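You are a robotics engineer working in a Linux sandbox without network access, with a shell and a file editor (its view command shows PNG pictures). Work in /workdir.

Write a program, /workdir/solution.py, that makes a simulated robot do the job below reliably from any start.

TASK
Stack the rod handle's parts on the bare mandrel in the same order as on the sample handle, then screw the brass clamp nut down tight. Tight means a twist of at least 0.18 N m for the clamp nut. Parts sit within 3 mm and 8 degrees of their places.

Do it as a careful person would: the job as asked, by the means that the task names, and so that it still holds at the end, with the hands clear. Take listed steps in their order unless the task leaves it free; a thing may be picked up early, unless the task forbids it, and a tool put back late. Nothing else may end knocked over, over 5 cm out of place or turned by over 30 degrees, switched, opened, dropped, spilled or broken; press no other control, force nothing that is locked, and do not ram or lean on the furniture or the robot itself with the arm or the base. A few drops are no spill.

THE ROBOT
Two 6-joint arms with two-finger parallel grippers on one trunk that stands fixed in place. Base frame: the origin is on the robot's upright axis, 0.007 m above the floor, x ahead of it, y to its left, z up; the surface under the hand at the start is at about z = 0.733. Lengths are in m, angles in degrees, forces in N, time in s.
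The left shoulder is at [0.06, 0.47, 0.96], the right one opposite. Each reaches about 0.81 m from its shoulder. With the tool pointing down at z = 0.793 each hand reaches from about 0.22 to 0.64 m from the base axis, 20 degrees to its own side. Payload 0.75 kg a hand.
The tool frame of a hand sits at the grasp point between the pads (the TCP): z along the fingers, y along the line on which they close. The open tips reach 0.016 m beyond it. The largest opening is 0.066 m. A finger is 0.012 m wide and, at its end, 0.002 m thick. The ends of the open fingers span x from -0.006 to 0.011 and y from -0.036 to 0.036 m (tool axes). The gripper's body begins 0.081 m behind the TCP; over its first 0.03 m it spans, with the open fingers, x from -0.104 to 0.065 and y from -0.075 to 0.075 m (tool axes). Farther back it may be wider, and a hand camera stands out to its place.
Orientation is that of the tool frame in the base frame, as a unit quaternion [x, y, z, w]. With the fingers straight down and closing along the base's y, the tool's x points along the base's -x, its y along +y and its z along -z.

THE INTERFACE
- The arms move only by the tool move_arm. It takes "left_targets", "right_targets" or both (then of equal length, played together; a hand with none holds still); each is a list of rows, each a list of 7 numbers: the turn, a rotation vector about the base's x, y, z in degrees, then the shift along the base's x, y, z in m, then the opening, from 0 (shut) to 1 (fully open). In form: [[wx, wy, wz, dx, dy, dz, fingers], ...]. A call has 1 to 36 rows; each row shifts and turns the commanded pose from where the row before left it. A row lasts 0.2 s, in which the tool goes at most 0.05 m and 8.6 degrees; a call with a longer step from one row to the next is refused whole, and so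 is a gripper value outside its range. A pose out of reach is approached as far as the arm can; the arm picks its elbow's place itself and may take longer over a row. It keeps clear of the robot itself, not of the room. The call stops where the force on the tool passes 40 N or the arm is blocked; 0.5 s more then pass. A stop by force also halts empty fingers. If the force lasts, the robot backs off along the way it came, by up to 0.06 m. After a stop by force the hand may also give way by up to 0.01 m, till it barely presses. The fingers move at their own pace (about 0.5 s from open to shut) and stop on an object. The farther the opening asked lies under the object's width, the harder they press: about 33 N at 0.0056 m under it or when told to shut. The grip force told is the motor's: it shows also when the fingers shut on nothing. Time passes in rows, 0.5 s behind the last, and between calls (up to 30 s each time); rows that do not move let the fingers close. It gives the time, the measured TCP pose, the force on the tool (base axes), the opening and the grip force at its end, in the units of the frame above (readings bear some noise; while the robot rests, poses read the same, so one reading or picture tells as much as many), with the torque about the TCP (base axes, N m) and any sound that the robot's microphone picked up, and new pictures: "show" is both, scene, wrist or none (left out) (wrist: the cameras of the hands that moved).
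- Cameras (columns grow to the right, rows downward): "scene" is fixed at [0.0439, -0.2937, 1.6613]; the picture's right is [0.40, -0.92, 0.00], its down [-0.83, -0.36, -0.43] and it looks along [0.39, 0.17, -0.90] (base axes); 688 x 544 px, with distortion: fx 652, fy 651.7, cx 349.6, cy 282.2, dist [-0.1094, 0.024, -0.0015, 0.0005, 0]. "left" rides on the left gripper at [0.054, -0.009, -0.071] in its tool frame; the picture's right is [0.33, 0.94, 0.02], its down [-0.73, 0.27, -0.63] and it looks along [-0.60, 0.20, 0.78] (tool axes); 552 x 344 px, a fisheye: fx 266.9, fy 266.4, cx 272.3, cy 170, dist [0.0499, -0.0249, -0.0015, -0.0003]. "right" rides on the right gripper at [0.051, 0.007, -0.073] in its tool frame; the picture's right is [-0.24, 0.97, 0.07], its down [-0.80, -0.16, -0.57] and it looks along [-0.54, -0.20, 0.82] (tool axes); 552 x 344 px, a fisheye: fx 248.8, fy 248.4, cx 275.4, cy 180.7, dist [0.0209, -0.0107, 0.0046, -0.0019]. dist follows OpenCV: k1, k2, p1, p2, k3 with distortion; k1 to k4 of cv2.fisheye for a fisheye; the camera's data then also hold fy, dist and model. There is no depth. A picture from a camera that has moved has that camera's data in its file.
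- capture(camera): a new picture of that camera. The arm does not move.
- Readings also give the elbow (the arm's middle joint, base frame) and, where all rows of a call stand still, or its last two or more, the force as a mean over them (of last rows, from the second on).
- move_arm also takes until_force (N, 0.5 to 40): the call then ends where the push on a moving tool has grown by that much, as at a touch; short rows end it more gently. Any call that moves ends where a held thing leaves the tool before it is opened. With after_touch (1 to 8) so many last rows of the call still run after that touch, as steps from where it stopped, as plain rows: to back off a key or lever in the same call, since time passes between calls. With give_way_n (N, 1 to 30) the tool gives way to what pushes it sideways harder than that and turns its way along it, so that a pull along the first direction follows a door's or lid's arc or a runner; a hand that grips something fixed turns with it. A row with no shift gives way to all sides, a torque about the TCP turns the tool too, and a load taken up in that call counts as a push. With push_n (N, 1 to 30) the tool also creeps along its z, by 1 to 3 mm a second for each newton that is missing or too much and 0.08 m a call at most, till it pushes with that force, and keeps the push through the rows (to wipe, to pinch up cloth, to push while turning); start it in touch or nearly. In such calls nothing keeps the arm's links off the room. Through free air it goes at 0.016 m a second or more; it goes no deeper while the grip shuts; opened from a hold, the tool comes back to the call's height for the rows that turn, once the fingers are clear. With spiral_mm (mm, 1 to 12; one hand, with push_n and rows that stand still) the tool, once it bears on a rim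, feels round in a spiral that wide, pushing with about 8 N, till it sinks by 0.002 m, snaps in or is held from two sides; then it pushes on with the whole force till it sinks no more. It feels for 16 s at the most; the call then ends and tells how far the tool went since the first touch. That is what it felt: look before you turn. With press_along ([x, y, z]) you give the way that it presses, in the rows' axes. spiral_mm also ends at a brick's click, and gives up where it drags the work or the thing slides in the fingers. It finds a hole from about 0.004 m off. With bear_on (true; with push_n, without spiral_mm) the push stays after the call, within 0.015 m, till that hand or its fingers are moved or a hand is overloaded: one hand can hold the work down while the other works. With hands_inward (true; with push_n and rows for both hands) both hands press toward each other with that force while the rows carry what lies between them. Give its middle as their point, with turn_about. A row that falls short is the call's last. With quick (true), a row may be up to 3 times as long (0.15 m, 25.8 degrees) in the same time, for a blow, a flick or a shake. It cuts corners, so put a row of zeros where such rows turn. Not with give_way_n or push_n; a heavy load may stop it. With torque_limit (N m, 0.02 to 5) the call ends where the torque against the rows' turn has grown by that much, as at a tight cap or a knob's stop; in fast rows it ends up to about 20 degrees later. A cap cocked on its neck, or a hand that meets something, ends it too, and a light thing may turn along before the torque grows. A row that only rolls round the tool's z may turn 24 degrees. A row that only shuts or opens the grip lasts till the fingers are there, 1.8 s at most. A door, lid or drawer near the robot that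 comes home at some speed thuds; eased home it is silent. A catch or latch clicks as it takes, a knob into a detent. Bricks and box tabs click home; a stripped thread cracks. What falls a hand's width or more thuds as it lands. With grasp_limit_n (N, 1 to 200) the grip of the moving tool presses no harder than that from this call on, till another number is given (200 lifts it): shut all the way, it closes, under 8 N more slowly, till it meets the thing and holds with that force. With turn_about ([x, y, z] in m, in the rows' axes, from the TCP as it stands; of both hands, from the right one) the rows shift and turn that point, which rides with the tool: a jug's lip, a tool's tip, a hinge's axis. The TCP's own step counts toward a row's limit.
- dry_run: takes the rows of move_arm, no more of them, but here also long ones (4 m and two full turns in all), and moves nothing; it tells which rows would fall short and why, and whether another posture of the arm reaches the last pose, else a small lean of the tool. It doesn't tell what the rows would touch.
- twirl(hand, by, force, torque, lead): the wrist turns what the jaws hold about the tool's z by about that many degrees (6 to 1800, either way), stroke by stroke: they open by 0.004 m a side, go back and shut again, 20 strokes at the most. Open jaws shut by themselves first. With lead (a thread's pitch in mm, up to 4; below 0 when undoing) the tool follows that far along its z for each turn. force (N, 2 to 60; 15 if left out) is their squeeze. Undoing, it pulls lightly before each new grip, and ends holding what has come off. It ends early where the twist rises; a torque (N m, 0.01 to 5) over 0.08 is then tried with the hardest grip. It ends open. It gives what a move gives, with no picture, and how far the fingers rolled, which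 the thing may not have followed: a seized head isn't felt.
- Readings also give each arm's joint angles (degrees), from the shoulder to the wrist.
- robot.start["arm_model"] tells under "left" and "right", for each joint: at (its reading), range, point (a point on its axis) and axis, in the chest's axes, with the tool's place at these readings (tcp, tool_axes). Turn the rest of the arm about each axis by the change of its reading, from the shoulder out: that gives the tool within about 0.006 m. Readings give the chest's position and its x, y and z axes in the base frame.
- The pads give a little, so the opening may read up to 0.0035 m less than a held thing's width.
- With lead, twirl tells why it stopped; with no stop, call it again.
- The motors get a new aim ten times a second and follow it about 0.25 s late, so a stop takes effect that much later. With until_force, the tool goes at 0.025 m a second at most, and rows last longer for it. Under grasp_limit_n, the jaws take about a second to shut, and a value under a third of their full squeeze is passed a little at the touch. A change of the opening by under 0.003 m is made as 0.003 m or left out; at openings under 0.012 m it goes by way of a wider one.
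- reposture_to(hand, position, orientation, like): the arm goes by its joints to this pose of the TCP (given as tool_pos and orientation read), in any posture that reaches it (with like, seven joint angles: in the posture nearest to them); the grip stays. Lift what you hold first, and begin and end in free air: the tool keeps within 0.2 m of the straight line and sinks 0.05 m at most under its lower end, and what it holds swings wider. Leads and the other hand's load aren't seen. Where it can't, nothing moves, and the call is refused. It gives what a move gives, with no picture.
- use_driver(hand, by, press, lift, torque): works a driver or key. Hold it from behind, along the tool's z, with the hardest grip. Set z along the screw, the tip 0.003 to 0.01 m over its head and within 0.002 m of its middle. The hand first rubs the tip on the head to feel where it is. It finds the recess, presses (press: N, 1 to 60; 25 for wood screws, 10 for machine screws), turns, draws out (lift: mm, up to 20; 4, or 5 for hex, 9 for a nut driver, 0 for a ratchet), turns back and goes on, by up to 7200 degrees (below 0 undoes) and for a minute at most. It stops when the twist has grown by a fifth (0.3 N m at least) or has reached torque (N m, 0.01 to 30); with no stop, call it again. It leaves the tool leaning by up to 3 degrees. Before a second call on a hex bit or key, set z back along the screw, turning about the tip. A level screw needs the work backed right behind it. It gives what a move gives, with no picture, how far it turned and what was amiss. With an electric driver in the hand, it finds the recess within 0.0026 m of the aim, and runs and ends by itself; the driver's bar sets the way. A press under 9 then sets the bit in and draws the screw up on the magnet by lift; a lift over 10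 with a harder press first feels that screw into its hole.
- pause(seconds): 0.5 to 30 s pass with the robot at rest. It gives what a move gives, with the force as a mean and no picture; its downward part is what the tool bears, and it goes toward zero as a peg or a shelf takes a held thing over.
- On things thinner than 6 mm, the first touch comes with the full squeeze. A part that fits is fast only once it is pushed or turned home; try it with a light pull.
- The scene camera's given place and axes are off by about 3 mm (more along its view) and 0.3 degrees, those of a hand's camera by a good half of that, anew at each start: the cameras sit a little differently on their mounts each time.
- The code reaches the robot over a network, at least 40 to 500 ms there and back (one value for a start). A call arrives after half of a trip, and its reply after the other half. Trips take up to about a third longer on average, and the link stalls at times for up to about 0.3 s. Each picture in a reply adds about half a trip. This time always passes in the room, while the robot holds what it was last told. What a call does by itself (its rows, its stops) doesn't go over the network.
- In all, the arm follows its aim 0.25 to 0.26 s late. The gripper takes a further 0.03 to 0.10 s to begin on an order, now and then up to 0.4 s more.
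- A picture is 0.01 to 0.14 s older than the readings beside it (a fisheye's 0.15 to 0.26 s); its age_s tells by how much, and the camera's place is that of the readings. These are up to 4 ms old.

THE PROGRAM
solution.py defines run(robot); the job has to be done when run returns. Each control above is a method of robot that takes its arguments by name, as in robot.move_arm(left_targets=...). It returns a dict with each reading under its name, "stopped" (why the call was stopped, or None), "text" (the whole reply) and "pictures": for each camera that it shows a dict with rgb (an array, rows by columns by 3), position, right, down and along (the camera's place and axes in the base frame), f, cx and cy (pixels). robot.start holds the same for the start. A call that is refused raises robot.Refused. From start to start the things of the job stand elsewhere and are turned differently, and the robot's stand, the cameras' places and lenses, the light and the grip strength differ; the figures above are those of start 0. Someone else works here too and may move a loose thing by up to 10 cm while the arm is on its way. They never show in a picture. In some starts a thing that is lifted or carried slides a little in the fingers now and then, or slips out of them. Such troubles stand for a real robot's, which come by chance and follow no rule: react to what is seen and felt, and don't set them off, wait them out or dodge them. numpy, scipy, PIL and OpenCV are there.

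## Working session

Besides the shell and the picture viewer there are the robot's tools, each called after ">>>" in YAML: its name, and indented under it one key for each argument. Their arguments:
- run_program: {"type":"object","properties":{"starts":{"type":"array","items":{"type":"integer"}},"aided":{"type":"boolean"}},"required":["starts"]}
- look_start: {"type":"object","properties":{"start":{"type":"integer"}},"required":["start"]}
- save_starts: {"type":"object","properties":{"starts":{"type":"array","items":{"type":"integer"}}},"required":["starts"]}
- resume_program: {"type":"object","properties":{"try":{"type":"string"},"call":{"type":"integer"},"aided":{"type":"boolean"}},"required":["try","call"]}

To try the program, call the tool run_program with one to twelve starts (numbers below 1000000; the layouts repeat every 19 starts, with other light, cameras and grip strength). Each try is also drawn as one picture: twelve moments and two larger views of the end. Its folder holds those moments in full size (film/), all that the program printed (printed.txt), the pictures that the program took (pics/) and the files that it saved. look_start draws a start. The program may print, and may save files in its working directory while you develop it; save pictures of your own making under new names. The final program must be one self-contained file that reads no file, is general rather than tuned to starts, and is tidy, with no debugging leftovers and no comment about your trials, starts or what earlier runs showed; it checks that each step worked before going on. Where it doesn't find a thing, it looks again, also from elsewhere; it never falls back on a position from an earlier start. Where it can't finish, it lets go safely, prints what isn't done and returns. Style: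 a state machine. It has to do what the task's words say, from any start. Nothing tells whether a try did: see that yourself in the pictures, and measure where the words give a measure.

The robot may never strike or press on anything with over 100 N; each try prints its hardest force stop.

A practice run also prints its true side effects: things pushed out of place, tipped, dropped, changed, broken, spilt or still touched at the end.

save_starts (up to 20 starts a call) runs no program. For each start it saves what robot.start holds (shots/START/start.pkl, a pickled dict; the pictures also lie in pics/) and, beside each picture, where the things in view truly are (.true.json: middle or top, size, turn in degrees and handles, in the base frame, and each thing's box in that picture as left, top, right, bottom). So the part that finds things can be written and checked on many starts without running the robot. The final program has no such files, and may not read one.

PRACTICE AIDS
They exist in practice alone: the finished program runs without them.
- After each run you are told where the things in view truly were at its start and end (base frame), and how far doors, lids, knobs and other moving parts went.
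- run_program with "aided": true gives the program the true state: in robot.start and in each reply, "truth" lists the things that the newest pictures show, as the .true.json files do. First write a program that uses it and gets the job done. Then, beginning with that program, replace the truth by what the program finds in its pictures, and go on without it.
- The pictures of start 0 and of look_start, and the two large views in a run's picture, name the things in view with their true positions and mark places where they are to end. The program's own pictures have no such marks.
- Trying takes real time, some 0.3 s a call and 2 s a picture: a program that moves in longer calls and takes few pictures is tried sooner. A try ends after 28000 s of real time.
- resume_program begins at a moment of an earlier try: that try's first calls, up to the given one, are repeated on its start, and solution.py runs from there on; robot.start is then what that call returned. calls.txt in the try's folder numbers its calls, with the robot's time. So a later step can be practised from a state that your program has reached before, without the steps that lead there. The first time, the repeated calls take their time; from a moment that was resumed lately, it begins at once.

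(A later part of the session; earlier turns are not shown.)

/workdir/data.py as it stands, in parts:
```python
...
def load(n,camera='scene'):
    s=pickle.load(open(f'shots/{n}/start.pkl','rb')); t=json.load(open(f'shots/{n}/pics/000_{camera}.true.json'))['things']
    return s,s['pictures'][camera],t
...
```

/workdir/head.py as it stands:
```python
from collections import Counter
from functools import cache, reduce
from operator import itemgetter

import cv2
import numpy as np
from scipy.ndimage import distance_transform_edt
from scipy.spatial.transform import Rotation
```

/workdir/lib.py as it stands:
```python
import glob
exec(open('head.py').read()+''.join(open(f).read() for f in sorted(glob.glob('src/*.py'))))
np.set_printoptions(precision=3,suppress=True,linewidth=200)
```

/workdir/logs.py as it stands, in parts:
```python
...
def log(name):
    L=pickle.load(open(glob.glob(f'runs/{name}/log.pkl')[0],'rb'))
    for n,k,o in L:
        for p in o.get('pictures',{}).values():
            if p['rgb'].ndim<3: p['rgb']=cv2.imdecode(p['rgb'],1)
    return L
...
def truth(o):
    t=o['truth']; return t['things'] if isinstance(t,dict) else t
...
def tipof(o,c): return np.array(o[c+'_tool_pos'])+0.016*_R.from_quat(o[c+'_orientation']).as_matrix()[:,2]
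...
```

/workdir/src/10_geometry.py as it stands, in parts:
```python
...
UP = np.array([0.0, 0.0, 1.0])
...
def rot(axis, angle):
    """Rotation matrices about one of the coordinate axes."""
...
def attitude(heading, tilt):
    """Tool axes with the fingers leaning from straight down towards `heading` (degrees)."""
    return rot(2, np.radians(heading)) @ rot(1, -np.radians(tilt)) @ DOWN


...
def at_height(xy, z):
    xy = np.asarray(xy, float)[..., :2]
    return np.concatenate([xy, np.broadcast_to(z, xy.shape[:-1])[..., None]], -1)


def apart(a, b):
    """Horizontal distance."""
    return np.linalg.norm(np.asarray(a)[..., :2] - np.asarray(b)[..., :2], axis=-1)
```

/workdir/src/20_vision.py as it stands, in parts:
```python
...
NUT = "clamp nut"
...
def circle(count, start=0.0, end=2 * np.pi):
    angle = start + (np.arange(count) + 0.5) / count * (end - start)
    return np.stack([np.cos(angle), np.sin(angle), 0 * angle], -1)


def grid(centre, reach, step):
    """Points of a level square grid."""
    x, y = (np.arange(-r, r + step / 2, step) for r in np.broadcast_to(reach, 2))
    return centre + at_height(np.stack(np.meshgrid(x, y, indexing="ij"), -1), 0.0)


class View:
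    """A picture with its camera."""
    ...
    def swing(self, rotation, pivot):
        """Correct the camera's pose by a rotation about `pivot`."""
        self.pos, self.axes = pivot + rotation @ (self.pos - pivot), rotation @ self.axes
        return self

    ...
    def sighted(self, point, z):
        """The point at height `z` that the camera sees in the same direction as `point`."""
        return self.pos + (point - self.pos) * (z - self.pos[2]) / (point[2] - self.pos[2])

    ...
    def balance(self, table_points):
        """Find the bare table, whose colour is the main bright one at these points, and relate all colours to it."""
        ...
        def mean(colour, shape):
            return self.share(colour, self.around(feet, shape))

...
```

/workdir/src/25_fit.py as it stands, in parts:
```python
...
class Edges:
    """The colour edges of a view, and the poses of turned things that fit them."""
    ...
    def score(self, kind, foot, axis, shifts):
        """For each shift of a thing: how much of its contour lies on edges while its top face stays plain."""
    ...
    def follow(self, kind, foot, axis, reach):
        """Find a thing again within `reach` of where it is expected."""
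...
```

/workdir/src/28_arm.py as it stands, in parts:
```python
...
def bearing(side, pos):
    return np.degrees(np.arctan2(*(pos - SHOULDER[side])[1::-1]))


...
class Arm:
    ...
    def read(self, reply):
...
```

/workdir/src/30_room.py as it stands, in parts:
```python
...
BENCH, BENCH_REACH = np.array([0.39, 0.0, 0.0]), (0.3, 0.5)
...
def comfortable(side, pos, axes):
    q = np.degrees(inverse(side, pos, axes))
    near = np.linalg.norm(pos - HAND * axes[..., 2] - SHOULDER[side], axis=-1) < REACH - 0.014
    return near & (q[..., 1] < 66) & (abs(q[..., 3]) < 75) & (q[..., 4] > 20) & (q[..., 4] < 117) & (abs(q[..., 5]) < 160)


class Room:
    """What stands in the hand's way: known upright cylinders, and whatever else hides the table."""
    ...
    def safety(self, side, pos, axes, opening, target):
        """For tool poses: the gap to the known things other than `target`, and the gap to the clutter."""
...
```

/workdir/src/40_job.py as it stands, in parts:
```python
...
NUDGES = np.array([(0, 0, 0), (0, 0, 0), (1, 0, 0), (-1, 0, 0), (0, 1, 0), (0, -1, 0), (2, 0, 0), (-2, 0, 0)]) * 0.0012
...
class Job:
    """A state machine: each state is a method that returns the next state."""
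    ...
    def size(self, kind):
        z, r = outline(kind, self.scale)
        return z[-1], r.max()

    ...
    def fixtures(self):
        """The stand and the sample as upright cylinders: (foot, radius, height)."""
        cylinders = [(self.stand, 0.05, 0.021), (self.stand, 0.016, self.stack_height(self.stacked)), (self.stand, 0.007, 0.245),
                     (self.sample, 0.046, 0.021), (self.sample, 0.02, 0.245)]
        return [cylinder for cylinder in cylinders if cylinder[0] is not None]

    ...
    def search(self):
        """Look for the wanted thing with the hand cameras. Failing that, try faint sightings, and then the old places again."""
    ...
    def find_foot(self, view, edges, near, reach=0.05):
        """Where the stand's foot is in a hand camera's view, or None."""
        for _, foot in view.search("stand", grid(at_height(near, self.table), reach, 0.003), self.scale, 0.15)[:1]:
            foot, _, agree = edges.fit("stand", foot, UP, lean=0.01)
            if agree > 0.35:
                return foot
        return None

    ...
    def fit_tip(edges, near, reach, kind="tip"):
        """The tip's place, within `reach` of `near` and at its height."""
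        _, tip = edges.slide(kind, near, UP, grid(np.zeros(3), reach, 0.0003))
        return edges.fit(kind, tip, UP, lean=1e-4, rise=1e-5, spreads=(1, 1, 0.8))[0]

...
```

```bash
cd /workdir && cat > rm1.py <<'E'
import sys,pickle
from lib import *
from logs import log,truth
note=lambda *a,**k:None
def room_at(run,call):
    L=log(run); S=pickle.load(open(f'runs/{run}/snaps.pkl','rb')); st=S[call,'choose']
    i=call
    while 'scene' not in L[i][2].get('pictures',{}): i-=1
    job=Job.__new__(Job); vars(job).update(st)
    job.scene=View(L[i][2]['pictures']['scene']); job.scene.balance(grid(BENCH+job.table*UP,(0.15,0.25),0.01))
    cyl=job.fixtures()+[(foot,*((0.036,0.215) if kind=="bottle" else job.size(kind)[::-1])) for _,kind,foot in job.things]
    job.room=Room(job.scene,job.table,[(*f[:2],r,job.table+h) for f,r,h in cyl]); return job,L
if __name__=='__main__':
    job,L=room_at(sys.argv[1],int(sys.argv[2])); room=job.room
    foot=np.array([float(sys.argv[3]),float(sys.argv[4]),job.table])
    H=(room.clutter==0).sum(2)
    im=cv2.applyColorMap((H*36).astype(np.uint8),cv2.COLORMAP_JET); im=cv2.resize(im,None,fx=4,fy=4,interpolation=cv2.INTER_NEAREST)
    px=lambda p:(int((p[1]+0.5)*1000+2),int((p[0]-0.09)*1000+2))
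    for x,y,r,t in room.posts: cv2.circle(im,px((x,y)),int(r*1000),(255,255,255),1)
    cv2.imwrite('v/a.png',im[::-1,::-1])
    for side in ('left','right'):
        print(side)
        for tilt in (-30,-20,-10,0,10,20,30):
            ways=[(bearing(side,foot)+s,tilt) for s in range(-150,151,15)]
            axes=np.array([attitude(*w) for w in ways]); pos=foot+0*axes[:,0]
            g,l=room.safety(side,pos,axes,0.044,foot); c=comfortable(side,pos,axes)
            print(f'{tilt:4d}',' '.join(f'{a*1000:3.0f}/{b*1000:<3.0f}' if k else '   .   ' for a,b,k in zip(g,l,c)))
E
export OMP_NUM_THREADS=1; python rm1.py 034_start14 32 0.492 0.119; python - <<'E'
import json,glob,collections
d=collections.defaultdict(list)
for s in range(39):
    for f in glob.glob(f'/workdir/shots/{s}/pics/*.true.json'):
        t=json.load(open(f)); t=t['things'] if isinstance(t,dict) else t
        for x in t:
            if 'size' in x: d[x['name']].append((s%19,x['size']))
for k,v in d.items(): print(k,len({a for a,b in v}),v[0][1])
E
```

```text
left
 -30  -6/2   -28/6   -33/7   -41/2   -54/-0     .       .       .       .       .       .       .       .       .       .       .     26/-27  24/-33  11/-33  -0/-33  -6/-29
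 -20 -22/1   -24/3   -32/7   -41/2   -41/-2  -38/-6     .       .       .       .       .       .       .       .       .     -2/-29   6/-33   4/-33   3/-33 -10/-24 -23/-24
 -10 -23/-4  -28/-1  -32/-0  -35/-2  -24/-4  -22/-13 -41/-20    .       .       .       .       .       .       .    -17/-4  -16/-15 -15/-24 -14/-24 -12/-24 -17/-24 -23/-24
   0 -30/-8  -27/-2  -29/-2  -19/-4  -17/-15 -26/-20 -48/-24 -61/-24 -41/-24 -19/-24 -17/-20 -23/-12 -30/-4  -27/1   -29/3   -19/-4  -17/-15 -17/-20 -17/-24 -19/-24 -17/-24
  10    .       .    -17/-17 -16/-17 -15/-24 -28/-24 -45/-24 -52/-24 -40/-24 -26/-20 -26/-12 -26/-8  -23/0   -28/3   -32/7   -35/-2  -24/-4  -22/-13 -29/-20    .       .   
  20    .       .       .     -2/-24  -7/-24 -17/-24 -23/-24 -25/-24 -23/-24 -28/-18 -35/-8  -28/0   -22/1   -21/6   -32/7   -41/2   -41/-2  -38/-6     .       .       .   
  30    .       .       .       .      7/-24   5/-24   3/-24  -0/-24  -6/-20    .       .       .     -6/2   -28/8   -33/7   -41/2   -54/-0     .       .       .       .   
right
 -30    .       .       .       .       .       .       .       .       .       .       .       .       .       .       .       .       .       .       .       .       .   
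 -20    .       .       .       .       .       .       .       .       .       .       .       .       .       .       .       .       .       .       .       .       .   
 -10    .       .       .       .       .       .       .       .       .       .       .       .       .       .       .       .       .       .       .       .       .   
   0    .       .       .       .       .       .       .       .       .       .       .       .       .       .       .       .       .       .       .       .       .   
  10    .       .       .       .       .       .       .       .       .       .       .       .       .       .       .       .       .       .       .       .       .   
  20    .       .       .       .       .       .       .       .       .       .       .       .       .       .       .       .       .       .       .       .       .   
  30    .       .       .       .       .       .       .       .       .       .       .       .       .       .       .       .       .       .       .       .       .   
mandrel stand 19 [0.093, 0.093, 0.225]
butt ring 19 [0.028, 0.028, 0.013]
trim ring 19 [0.026, 0.026, 0.007]
long cork grip 19 [0.026, 0.026, 0.045]
burl ring 19 [0.026, 0.026, 0.011]
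rod reel seat 19 [0.024, 0.024, 0.056]
short cork grip 19 [0.026, 0.026, 0.024]
winding check 19 [0.022, 0.022, 0.009]
clamp nut 19 [0.027, 0.027, 0.014]
sample rod handle 18 [0.067, 0.067, 0.228]
lid 19 [0.032, 0.032, 0.013]
water bottle 19 [0.064, 0.064, 0.213]
spooler plug 14 [0.034, 0.036, 0.045]
soaking tub 10 [0.144, 0.141, 0.076]
```

View /workdir/v/a.png

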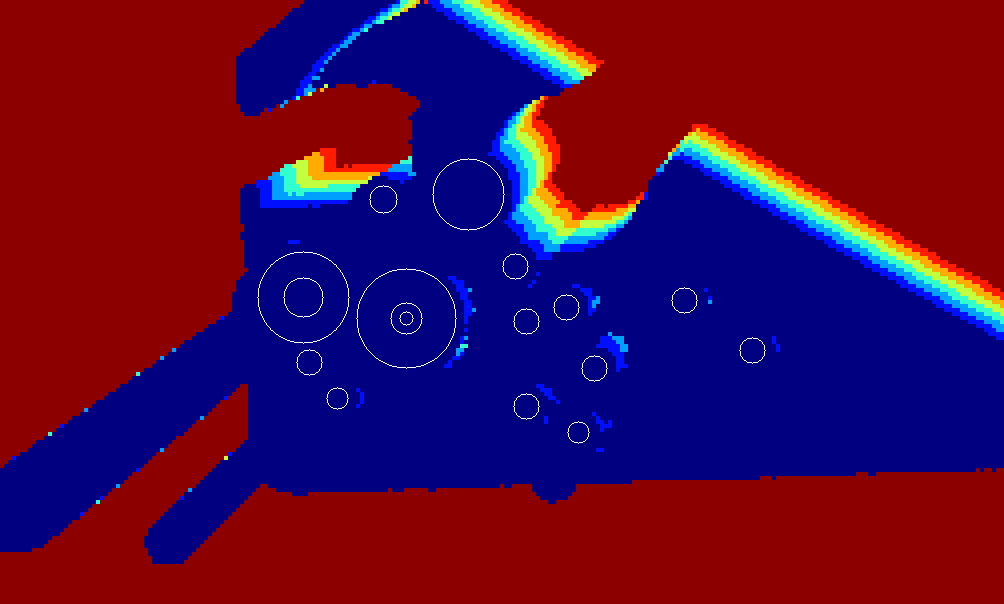

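```bash
cd /workdir && cat th2.py; python - <<'E'
import re,glob,numpy as np
for f in sorted(glob.glob('/workdir/runs/034_*/notes.txt')):
    out=[];kind=''
    for l in open(f):
        m=re.match(r'\d+ (\w+ \w+) (left|right) ',l)
        if m: kind=m[1][:4]
        m=re.search(r'(STOPPED|IN) \[(.*)\] drop (.*)',l)
        if m:
            v=[float(x) for x in m[2].split()]
            out.append(f"{kind}:{v[2]+float(m[3]):.1f}" if m[1]=='STOPPED' else '+')
    print(f[14:26],' '.join(out))
E
```

```text
import sys,pickle,re
from lib import *; from logs import *
D={}
for run in [f'034_start{s}' for s in (3,4,6,8,9,11,12,13,15,16,17)]:
    L=pickle.load(open(f'runs/{run}/log.pkl','rb')); S=pickle.load(open(f'runs/{run}/snaps.pkl','rb')); N=open(f'runs/{run}/notes.txt').read(); D[run]=[]
    tips=[int(x) for x in re.findall(r'(\d+)    tip',N)]
    for m in re.finditer(r'(\d+) +(STOPPED|IN) \[(.*?)\] drop (\S+)',N):
        i=int(m[1]); k=max(k for k in S if k[0]<i); s=S[k]; side=s['worker']; a=max(t for t in tips if t<i); tr=[]
        for j in range(a+1,i+1):
            o=L[j][2]; h=tipof(o,side)
            P=min((t for t in truth(o) if 'size' in t and t['name']!='mandrel stand'),key=lambda t:np.linalg.norm(np.r_[t['centre'][:2],t['foot_top_z'][0]]-h)); M=[t for t in truth(o) if t['name']=='mandrel stand'][0]
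            tr.append([*h,o.get(side+'_mean force',o[side+'_force'])[2],*(np.subtract(P['centre'],M['centre'])[:2]),P['centre'][2]-P['size'][2]/2-M['foot_top_z'][1]])
        D[run].append(dict(i=i,k=k,kind=s['kind'],res=m[2],off=np.array(m[3].split(),float),drop=float(m[4]),tr=np.array(tr),s=s))
pickle.dump(D,open('v/th.pkl','wb'))
034_start11/ butt:6.5 butt:3.1 butt:1.7 butt:3.0 butt:2.8 butt:2.6 + blue:1.7 blue:0.7 blue:3.5 blue:2.1 blue:1.8 + long:1.2 long:0.4 long:1.0 long:1.1 long:1.1 + burl:1.3 burl:-3.5 burl:0.8 + red :2.0 red :1.3 + reel:1.6 + blue:1.5 + shor:1.6 + burl:1.6 + wind:1.9 + +
034_start12/ butt:-4.4 butt:-4.0 butt:-4.3 + + long:-4.9 + burl:-5.1 burl:-5.9 burl:-5.5 burl:-5.2 burl:-5.6 burl:-5.9 burl:-5.5 burl:-5.3 burl:-4.6 + red :-6.7 red :-5.3 + + + shor:-6.3 shor:-7.8 shor:-5.0 + + + +
034_start13/ butt:-1.9 + + + burl:-2.2 + + + +
034_start14/ 
034_start15/ butt:4.2 + + + + + reel:2.9 + + + burl:3.1 + wind:3.3 + +
034_start16/ butt:6.4 + + + + + + + +
034_start17/ butt:4.1 + blue:1.5 + + + + + + shor:-0.8 shor:2.6 + + wind:-1.7 wind:3.3 + +
034_start3/n butt:2.3 butt:2.0 + + long:1.0 long:1.0 + + red :1.3 red :0.5 + + + + + + +
034_start4/n butt:0.9 + blue:-4.1 blue:0.0 + + + + + blue:0.9 blue:0.4 blue:0.5 + + burl:1.8 + wind:1.2 wind:0.1 wind:1.9 wind:2.1 + +
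034_start6/n butt:-1.5 butt:-1.5 butt:-1.4 butt:-1.4 butt:-1.2 butt:-1.1 + blue:-4.2 blue:-3.9 + + + red :-4.0 red :-3.1 + reel:-6.5 + + shor:-4.4 + burl:-4.4 burl:-4.2 + + +
034_start8/n butt:1.0 butt:1.0 butt:1.0 butt:0.9 butt:1.0 + blue:0.6 blue:0.6 + long:-0.2 long:-3.6 long:-0.1 long:-0.1 + burl:-0.6 burl:-0.6 burl:-0.7 burl:-0.6 + red :0.2 + reel:-0.4 reel:-0.4 reel:-2.5 + blue:0.2 blue:0.2 blue:-1.0 blue:0.0 + + burl:0.1 + wind:3.0 wind:0.8 wind:0.7 wind:1.0 wind:0.4 wind:0.7 wind:0.5 wind:0.8 wind:0.1 + +
034_start9/n butt:2.0 + blue:0.8 + + + red :1.2 + + + + + wind:1.9 wind:1.9 wind:1.6 wind:1.4 wind:1.3 wind:1.3 wind:1.7 wind:1.5 wind:4.3 + clam:1.1 +
```

```bash
cd /workdir && python - <<'E'
import pickle,itertools
from lib import *
D=pickle.load(open('v/th.pkl','rb'))
W=[];P=[];S=[]
for run,A in D.items():
    rows=[]
    for k,g in itertools.groupby(A,key=lambda a:a['k']):
        g=list(g); s=g[0]['s']; ahead=rot(2,np.radians(s['way'][0])); nud=([[0,0.005,0]] if s['sole'] is None else [])+list(NUDGES); e=[]
        for a,n in zip(g,nud):
            tr=a['tr']; 
            c=tr[-1,:3]-ahead@a['off']/1000-ahead@np.array(n)
            j=np.flatnonzero(tr[:,6]>0.0012); j=j[-1] if len(j) else 0
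            e.append(((np.r_[tr[j,4:6],0]-(tr[j,:3]-c))@ahead)[:2]*1000)
        e=np.array(e); rows.append(e.mean(0))
        if len(e)>1: W+=list((e-e.mean(0))*np.sqrt(len(e)/(len(e)-1)))
    rows=np.array(rows); print(run[4:],np.round(s['way']),np.round(np.median(rows,0),1),' '.join(f'{x:.1f},{y:.1f}' for x,y in rows)); P+=list(rows-np.median(rows,0)); S.append(np.median(rows,0))
print('attempt',np.std(W,0),'part',np.std(P,0),'start',np.mean(S,0),np.std(S,0))
E
```

```text
start3 [-55.   0.] [-0.7  0.1] -0.7,-0.5 -0.4,0.1 -1.4,0.3 -1.3,-0.8 -1.1,-0.4 -1.3,0.1 -0.6,0.2 -0.7,0.0 -0.6,0.3 -0.5,0.2 -1.7,-0.8
start4 [-54.   0.] [-0.2  0. ] 0.8,-0.6 1.1,0.5 0.2,0.0 -1.6,-0.1 -1.2,-0.0 -0.2,0.4 0.3,-1.0 -0.4,0.7 0.2,0.2 -0.2,-0.2 -0.8,0.7
start6 [-28.   0.] [-1.4  0.4] -1.1,0.3 -1.3,1.1 -1.6,0.3 -0.3,-0.4 -1.5,0.6 -2.7,0.3 -1.8,0.4 -1.6,0.2 -2.0,0.3 -0.9,1.4 0.2,1.5 -0.3,1.0
start8 [-50.   0.] [-0.7 -0.7] -0.7,-0.3 -0.9,-0.5 -0.4,-0.5 -0.4,-1.4 -0.7,-0.8 -1.8,-1.0 -0.8,-0.9 -0.7,-1.1 -0.6,-0.6 -1.5,-0.8 -0.6,0.1 0.2,-0.3
start9 [-48.   0.] [0.9 0.5] 1.0,0.6 1.1,0.2 1.0,0.5 0.9,0.1 1.2,-0.0 0.3,0.8 0.3,0.5 0.7,1.0 1.0,0.8 -0.5,6.0 1.9,-0.1 -1.1,-0.7
start11 [-46.   8.] [-1.5  0.1] 0.1,0.1 -0.4,0.4 0.4,0.7 0.5,0.5 -2.0,-0.1 -1.8,-0.6 -1.5,0.9 -1.3,-0.5 -1.7,-0.6 -2.0,0.2 -4.1,-0.5
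start12 [-54.   0.] [-0.7  0.1] -1.5,0.3 -1.6,-0.3 0.1,-0.1 0.2,-0.0 -1.7,0.5 -0.4,0.2 -1.2,0.4 -0.7,0.3 0.9,-0.6 -0.6,-0.3 -0.3,-0.8 -0.8,0.1
start13 [-51.   0.] [-0.7 -0.2] -0.5,-0.3 -1.0,-0.5 -0.8,-0.2 -0.7,-0.1 -0.3,0.4 -1.6,-0.5 -0.6,0.4
start15 [62.  0.] [-0.7 -0.9] 0.7,-0.9 -0.3,-1.3 -0.2,-0.2 -0.7,-0.9 0.1,-0.6 -1.0,-0.9 -0.6,-0.9 -0.9,0.2 -0.8,-1.1 -1.0,-0.6 -0.8,-1.3
start16 [-51.   0.] [-0.6 -0.3] 1.8,0.2 0.1,-0.3 -0.9,-0.5 -1.0,-0.4 -1.0,0.9 -0.8,0.1 -0.0,-0.4 -0.4,-0.6
start17 [46.  8.] [ 0.1 -0.4] -0.2,-0.7 0.6,-0.4 1.0,-0.2 0.7,-0.6 -0.2,0.0 -1.5,0.2 0.2,-0.5 0.7,-0.4 -0.3,-0.6 1.9,-1.0 -0.0,-0.4 -0.4,-0.3
attempt [1.491 0.924] part [0.785 0.682] start [-0.558 -0.136] [0.641 0.406]
```

```bash
cd /workdir && cat > ft1.py <<'E'
import sys,pickle,re
from lib import *; from logs import *
note=lambda *a,**k:None
out=[]
for run in sys.argv[2:]:
    run='034_start'+run; L=log(run); S=pickle.load(open(f'runs/{run}/snaps.pkl','rb')); N=open(f'runs/{run}/notes.txt').read(); last=None; prev=None
    for m in re.finditer(r'(\d+)    tip \[(.*?)\] \[(.*?)\] (\w+) (\S+)',N):
        i=int(m[1]); k=max(k for k in S if k[0]<i); s=S[k]
        if k!=last: tip=s['tip'].copy(); last=k
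        job=Job.__new__(Job); vars(job).update(s); side=s['worker']; o=L[i][2]
        view=View(o['pictures'][side]).swing(s['plumb'],tipof(o,side)); view.balance(grid(at_height(tip,job.table),0.08,0.004)); edges=Edges(view,job.scale)
        M=[t for t in truth(o) if t['name']=='mandrel stand'][0]; c=np.array(M['centre'])
        foot=job.find_foot(view,edges,tip); sc=lambda t:edges.score("tip",t,UP,np.zeros((1,3)))[0]
        a=job.fit_tip(edges,tip,0.0015); b=None if foot is None else job.fit_tip(edges,view.sighted(foot,job.table)+job.rod,0.0015); w=job.fit_tip(edges,tip,0.006)
        out.append(dict(run=run,i=i,n=len(s['stacked']),moved=0 if prev is None else apart(c,prev),tip=tip.copy(),true=c,a=a,b=b,w=w,sa=sc(a),sb=None if b is None else sc(b),sw=sc(w),e=None if foot is None else view.sighted(foot,job.table)+job.rod)); prev=c
        tip=tip+np.array(m[2].split(),float)/1000
pickle.dump(out,open(f'v/ft{sys.argv[1]}.pkl','wb'))
E
export OMP_NUM_THREADS=1; (python ft1.py 0 3 4 6 8 9 & python ft1.py 1 11 12 13 15 16 17; wait); python - <<'E'
import pickle
from lib import *
np.set_printoptions(precision=1)
A=pickle.load(open('v/ft0.pkl','rb'))+pickle.load(open('v/ft1.pkl','rb'))
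print(len(A),sum(a['b'] is None for a in A))
for n in range(12): print(n,np.percentile([a['sa'] for a in A if a['n']==n and a['moved']<0.001],[0,10,50,90]).round(2).tolist(),end=' ')
print()
for a in A:
    if a['moved']>0.0012 or apart(a['a'],a['w'])>0.0006 or (a['b'] is not None and apart(a['a'],a['b'])>0.0006):
        f=lambda k:'-' if a[k] is None else f"{(a[k]-a['tip'])[:2]*1000}{a['s'+k]:.2f}"
        print(a['run'][9:],a['i'],a['n'],'mv',round(a['moved']*1000,1),f('a'),f('b'),f('w'))
E
```

```text
292 8
0 [0.27, 0.32, 0.53, 0.61] 1 [0.2, 0.33, 0.57, 0.67] 2 [0.25, 0.44, 0.55, 0.58] 3 [0.07, 0.25, 0.54, 0.6] 4 [0.21, 0.34, 0.53, 0.62] 5 [0.27, 0.36, 0.49, 0.61] 6 [0.25, 0.36, 0.47, 0.62] 7 [0.28, 0.38, 0.56, 0.7] 8 [0.28, 0.33, 0.48, 0.62] 9 [0.13, 0.32, 0.55, 0.74] 10 [0.22, 0.25, 0.42, 0.62] 11 [0.14, 0.16, 0.42, 0.57] 
3 73 0 mv 0.0 [0.1 0.4]0.38 [ 1.1 -0.7]0.24 [0.1 0.4]0.38
3 631 9 mv 0.0 [-1.2 -0. ]0.41 [-1.8  1.2]0.47 [-1.2 -0. ]0.44
3 698 10 mv 0.0 [ 1.2 -0.5]0.36 [ 1.2 -0.5]0.36 [0.5 4.4]0.33
3 715 11 mv 0.0 [ 0.2 -0.5]0.19 [ 1.8 -2.1]0.44 [ 3.5 -4.1]0.56
3 783 11 mv 67.2 [2.  1.1]0.01 [-14.4  23. ]0.73 [-3.   5.4]0.01
3 834 11 mv 1.0 [ 3.9 -0.6]0.10 [-3.  -3.4]0.61 [-3.1 -3.4]0.61
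3 903 11 mv 4.2 [-0.1  2.5]0.07 [-2.8 -3.5]0.64 [-2.7 -3.5]0.65
4 503 6 mv 0.0 [-2.1 -2.7]0.42 [-2.1 -2.6]0.40 [1.7 2.9]0.42
4 788 11 mv 0.0 [ 1.5 -0.7]0.42 [-0.6 -0.2]0.33 [ 3.8 -3. ]0.50
4 837 11 mv 90.5 [ 1.8 -0.9]0.20 - [-6.8 -6.1]0.28
4 850 11 mv 68.5 [-5.   4.9]0.15 [-1.1  1.9]0.07 [-3.3 -2.3]0.16
4 857 11 mv 1.0 [-3.3  0.9]0.15 [-3.   1.3]0.13 [-6.3 -4.7]0.23
4 864 11 mv 0.0 [ 1.8 -1.9]0.14 [ 1.8 -1.6]0.18 [-3.9 -1.7]0.26
4 871 11 mv 1.0 [ 0.  -1.4]0.17 [ 0.1 -1.1]0.17 [-5.4 -0. ]0.22
4 878 11 mv 0.0 [-0.4 -1.5]0.17 [0.1 4.5]0.11 [-5.7 -0.2]0.24
4 885 11 mv 1.4 [-1.   0.2]0.05 [-1.2  0.2]0.05 [-4.2 -3.3]0.21
4 892 11 mv 0.0 [-4.   3.5]0.16 [-2.2  2.1]0.12 [-3.4 -3.5]0.20
4 899 11 mv 1.0 [-0.7 -1.2]0.16 [-0.8 -1.2]0.15 [-6.4 -1.4]0.25
4 907 11 mv 0.0 [ 1.9 -2.7]0.16 [ 1.9 -2.2]0.16 [-3.6 -1.3]0.24
4 914 11 mv 1.0 [-0.  -1.5]0.16 [1.5 3.2]0.09 [-5.5 -0.7]0.30
6 349 3 mv 0.0 [ 0.5 -1.2]0.15 [ 0.6 -1.4]0.12 [-1.4  6.8]0.19
6 398 4 mv 0.0 [ 0.7 -0.1]0.21 [ 0.8 -0.2]0.23 [-3.6 -6.1]0.30
6 814 11 mv 0.0 [ 0.6 -0.5]0.21 [ 2.9 -1.2]0.48 [ 5.4 -1.6]0.55
6 899 11 mv 4.2 [-0.7  2.7]0.65 [-0.7  2.8]0.65 [-0.8  2.8]0.64
8 308 3 mv 0.0 [ 0.8 -0.6]0.12 [ 0.2 -3. ]0.14 [-1.8 -7.6]0.29
8 614 6 mv 0.0 [ 0.6 -0.9]0.47 [ 0.3 -0.4]0.49 [ 0.6 -0.9]0.47
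8 960 11 mv 0.0 [ 2.1 -1.4]0.37 [ 2.7 -0.7]0.46 [ 4.8 -2.5]0.51
8 1065 11 mv 57.2 [0.2 0.1]0.71 [0.2 0.1]0.71 [0.2 0.1]0.71
9 116 1 mv 0.0 [-0.9  0.6]0.27 [-0.1  0.6]0.24 [-0.9  0.6]0.27
9 646 9 mv 0.0 [-0.2  0.6]0.35 [6.6 5.4]0.17 [-0.2  0.6]0.35
9 654 9 mv 0.0 [-0.1  0.8]0.13 - [-6.3  6.8]0.45
9 664 9 mv 0.0 [-0.6  0.4]0.18 - [-6.5  6.2]0.39
9 672 9 mv 0.0 [-2.7  2.9]0.24 [ 5.5 -1. ]0.01 [-5.6  5.8]0.41
9 699 9 mv 0.0 [-0.3  0.6]0.40 [ -0.8 -10.2]0.30 [-0.3  0.6]0.40
9 707 9 mv 0.0 [0.5 0.1]0.36 [ 0.4 10. ]0.40 [-2.   2.1]0.29
9 845 10 mv 0.0 [-0.3  0.6]0.22 [-0.3  0.6]0.23 [-4.4 -2.3]0.25
9 856 10 mv 0.0 [ 0.5 -0.7]0.25 [ 0.4 -0.7]0.25 [-5.6 -1.1]0.31
9 874 11 mv 1.0 [ 0.4 -1.7]0.48 [-0.6  0.3]0.31 [ 0.4 -1.7]0.48
9 933 11 mv 1.0 [-0.7 -0.1]0.62 [9.5 4.9]0.24 [-0.7 -0.1]0.62
11 540 6 mv 0.0 [2.  0.1]0.26 [2.  0.3]0.28 [6.1 2.9]0.26
11 626 8 mv 0.0 [ 0. -0.]0.35 [ 0. -0.]0.35 [ 4.6 -2.1]0.45
12 297 3 mv 0.0 [-0.9 -0.2]0.07 [-0.9 -0.2]0.07 [ 7.1 -6.5]0.33
12 925 11 mv 0.0 [0.1 0.3]0.56 [0.1 0.4]0.54 [ 3.2 -2. ]0.53
12 1031 11 mv 5.1 [-0.  -1.7]0.18 [-6.2  7.1]0.74 [-5.6  6.4]0.77
15 121 2 mv 0.0 [-0.8  0.3]0.51 [-0.2  0. ]0.53 [-0.8  0.3]0.51
15 507 11 mv 0.0 [1.3 1.8]0.51 [0.4 2.4]0.42 [2.6 4.2]0.54
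15 551 11 mv 34.9 [-1.8 -0.3]0.05 - [2.2 5.4]0.05
15 630 11 mv 2.2 [ 1.9 -2.2]0.69 [ 1.9 -2.2]0.67 [ 1.9 -2.2]0.69
17 468 11 mv 0.0 [2.9 2.4]0.38 [3.1 2. ]0.40 [5.3 3.6]0.46
17 515 11 mv 34.1 [-1.7  0.8]0.10 [-9.2 32.3]0.10 [1.5 5.7]0.09
17 570 11 mv 2.8 [ 1.7 -3.4]0.11 [6.4 0.6]0.47 [6.3 0.5]0.45
17 576 11 mv 0.0 [1.6 1.2]0.53 [0.3 1.7]0.45 [1.6 1.3]0.52
17 582 11 mv 0.0 [ 1.7 -0.4]0.42 [-0.9 -1.4]0.25 [ 1.7 -0.4]0.42
17 588 11 mv 0.0 [2.5 0.7]0.41 [ 0.1 -0.4]0.28 [2.5 0.7]0.41
17 594 11 mv 0.0 [2.  0.9]0.50 [-0.1 -0.3]0.32 [2.  0.9]0.50
17 600 11 mv 0.0 [ 0.4 -0.2]0.33 [ 0.4 -0.1]0.35 [2.9 0.8]0.40
17 606 11 mv 0.0 [1.7 0.8]0.50 [-0.8 -0.5]0.30 [1.7 0.8]0.50
17 612 11 mv 0.0 [2.5 1.5]0.46 [0.4 0.2]0.34 [2.6 1.4]0.44
```

```bash
cd /workdir && cat > ft2.py <<'E'
import sys,pickle,re
from lib import *; from logs import *
np.set_printoptions(precision=1)
note=lambda *a,**k:None
A=pickle.load(open(f'v/ft{sys.argv[1]}.pkl','rb')); run=None
for a in A:
    if a['n']<11 or (a['run'][9:] in('4','17') and a['moved']<0.002 and a['i'] not in (788,468)): continue
    if a['run']!=run: run=a['run']; L=log(run); S=pickle.load(open(f'runs/{run}/snaps.pkl','rb'))
    i=a['i']; s=S[max(k for k in S if k[0]<i)]; side=s['worker']; o=L[i][2]; tip=a['tip']
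    view=View(o['pictures'][side]).swing(s['plumb'],tipof(o,side)); view.balance(grid(at_height(tip,s['table']),0.08,0.004)); edges=Edges(view,s['scale'])
    F=view.search(NUT,grid(tip-0.01*UP,0.05,0.002),s['scale'],0.05)[:2]
    r=edges.follow(NUT,F[0][1],UP,0.012) if F else None
    print(run[9:],i,[(round(f[0],2),(f[1]-tip)[:2]*1000) for f in F],r and ((r[0]-tip)*1000,round(r[2],2)))
E
export OMP_NUM_THREADS=1; (python ft2.py 0 > v/o0 & python ft2.py 1 >v/o1; wait); cat v/o0 v/o1 | sed 's/array//g'
```

```text
3 715 [(0.9, ([ 1.9, -3. ])), (0.17, ([-8., 14.]))] (([  1.7,  -2.7, -12.1]), 0.86)
3 783 [(0.87, ([-15. ,  23.3])), (0.19, ([ 2., 14.]))] (([-13.5,  22.2, -16.1]), 0.76)
3 819 [(0.86, ([-2.1,  0.7])), (0.16, ([28.7, 50. ]))] (([ -0.4,  -0.9, -17.4]), 0.81)
3 834 [(0.85, ([-2.9, -3.1])), (0.22, ([29.3, 50. ]))] (([ -1.4,  -5.4, -17.7]), 0.86)
3 871 [(0.87, ([-0.2, -0.8])), (0.21, ([34., 50.]))] (([  1.6,  -2. , -17.3]), 0.81)
3 903 [(0.83, ([-4. , -2.5])), (0.21, ([32.9, 50. ]))] (([ -1.3,  -5.7, -19.3]), 0.71)
4 788 [(0.9, ([ 0.3, -2. ])), (0.23, ([16., 10.]))] (([-1.4,  0.5, -3.5]), 0.96)
4 837 [(0.36, ([ 22. , -12.1])), (0.34, ([ 30., -48.]))] (([  7.5, -10.9,  -4.1]), 0.25)
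4 850 [(0.83, ([-20.6,  -4.6])), (0.19, ([-32., -20.]))] (([-22.4,  -1.2,  -1. ]), 0.78)
6 814 [(0.56, ([ 4., -2.])), (0.11, ([-16. ,   8.3]))] (([  3.3,  -0.9, -11.6]), 0.93)
6 899 [(0.36, ([-1.5,  3.4])), (0.12, ([-22.,  12.]))] (([  1. ,   2.6, -18.1]), 0.75)
8 960 [(0.93, ([ 2. , -1.4])), (0.2, ([18., 10.]))] (([-0.3,  0.1, -4.2]), 0.86)
8 1065 [(0.93, ([-0. ,  0.3])), (0.18, ([ 4., 42.]))] (([-1.6,  0.9, -7.7]), 0.65)
8 1081 [(0.89, ([-0.4, -2.6])), (0.18, ([ 5.8, 40. ]))] (([-1.5, -1.9, -8.2]), 0.72)
9 874 [(0.93, ([ 0.5, -0.9])), (0.2, ([18., 10.]))] (([  0.9,  -0.9, -12.1]), 0.89)
9 933 [(0.9, ([-1.9,  0.2])), (0.19, ([26. , 48.7]))] (([  0.5,  -1.6, -18. ]), 0.68)
12 925 [(0.87, ([ 1.1, -1.3])), (0.16, ([-14.4,  11.6]))] (([  1.2,  -0.1, -10.5]), 0.84)
12 995 [(0.83, ([0., 0.])), (0.14, ([-14.,  16.]))] (([ -0.5,   0.1, -11.8]), 0.72)
12 1031 [(0.84, ([-6.5,  6.4])), (0.16, ([-18.5,  21.1]))] (([ -5.5,   6.2, -16.8]), 0.65)
15 507 [(0.83, ([1.9, 2. ])), (0.22, ([18.7, 25.2]))] (([ 0.3,  0.4, -6.1]), 0.86)
15 551 [(0.94, ([-16., -33.])), (0.25, ([17.7, 22.2]))] (([-16.6, -33.2,  -8. ]), 0.99)
15 564 [(0.89, ([-0.4, -1.5])), (0.25, ([21. , 34.5]))] (([ -0.3,   0.7, -17.8]), 0.71)
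15 630 [(0.85, ([ 2., -2.])), (0.23, ([23.8, 36. ]))] (([  4.1,   0.4, -22.6]), 0.7)
17 468 [(0.26, ([-15.9, -13.7])), (0.26, ([-29.8,  48.4]))] (([ -2.2,  -1.1, -31.1]), 0.35)
17 515 [(0.27, ([-19.3,  12.9])), (0.26, ([-32.1,  48. ]))] (([ -9.2,  28.6, -28.3]), 0.44)
17 570 [(0.29, ([-12.5, -15.3])), (0.26, ([-31.4,  32.1]))] (([ -0.7,  -4.9, -15. ]), 0.39)
```

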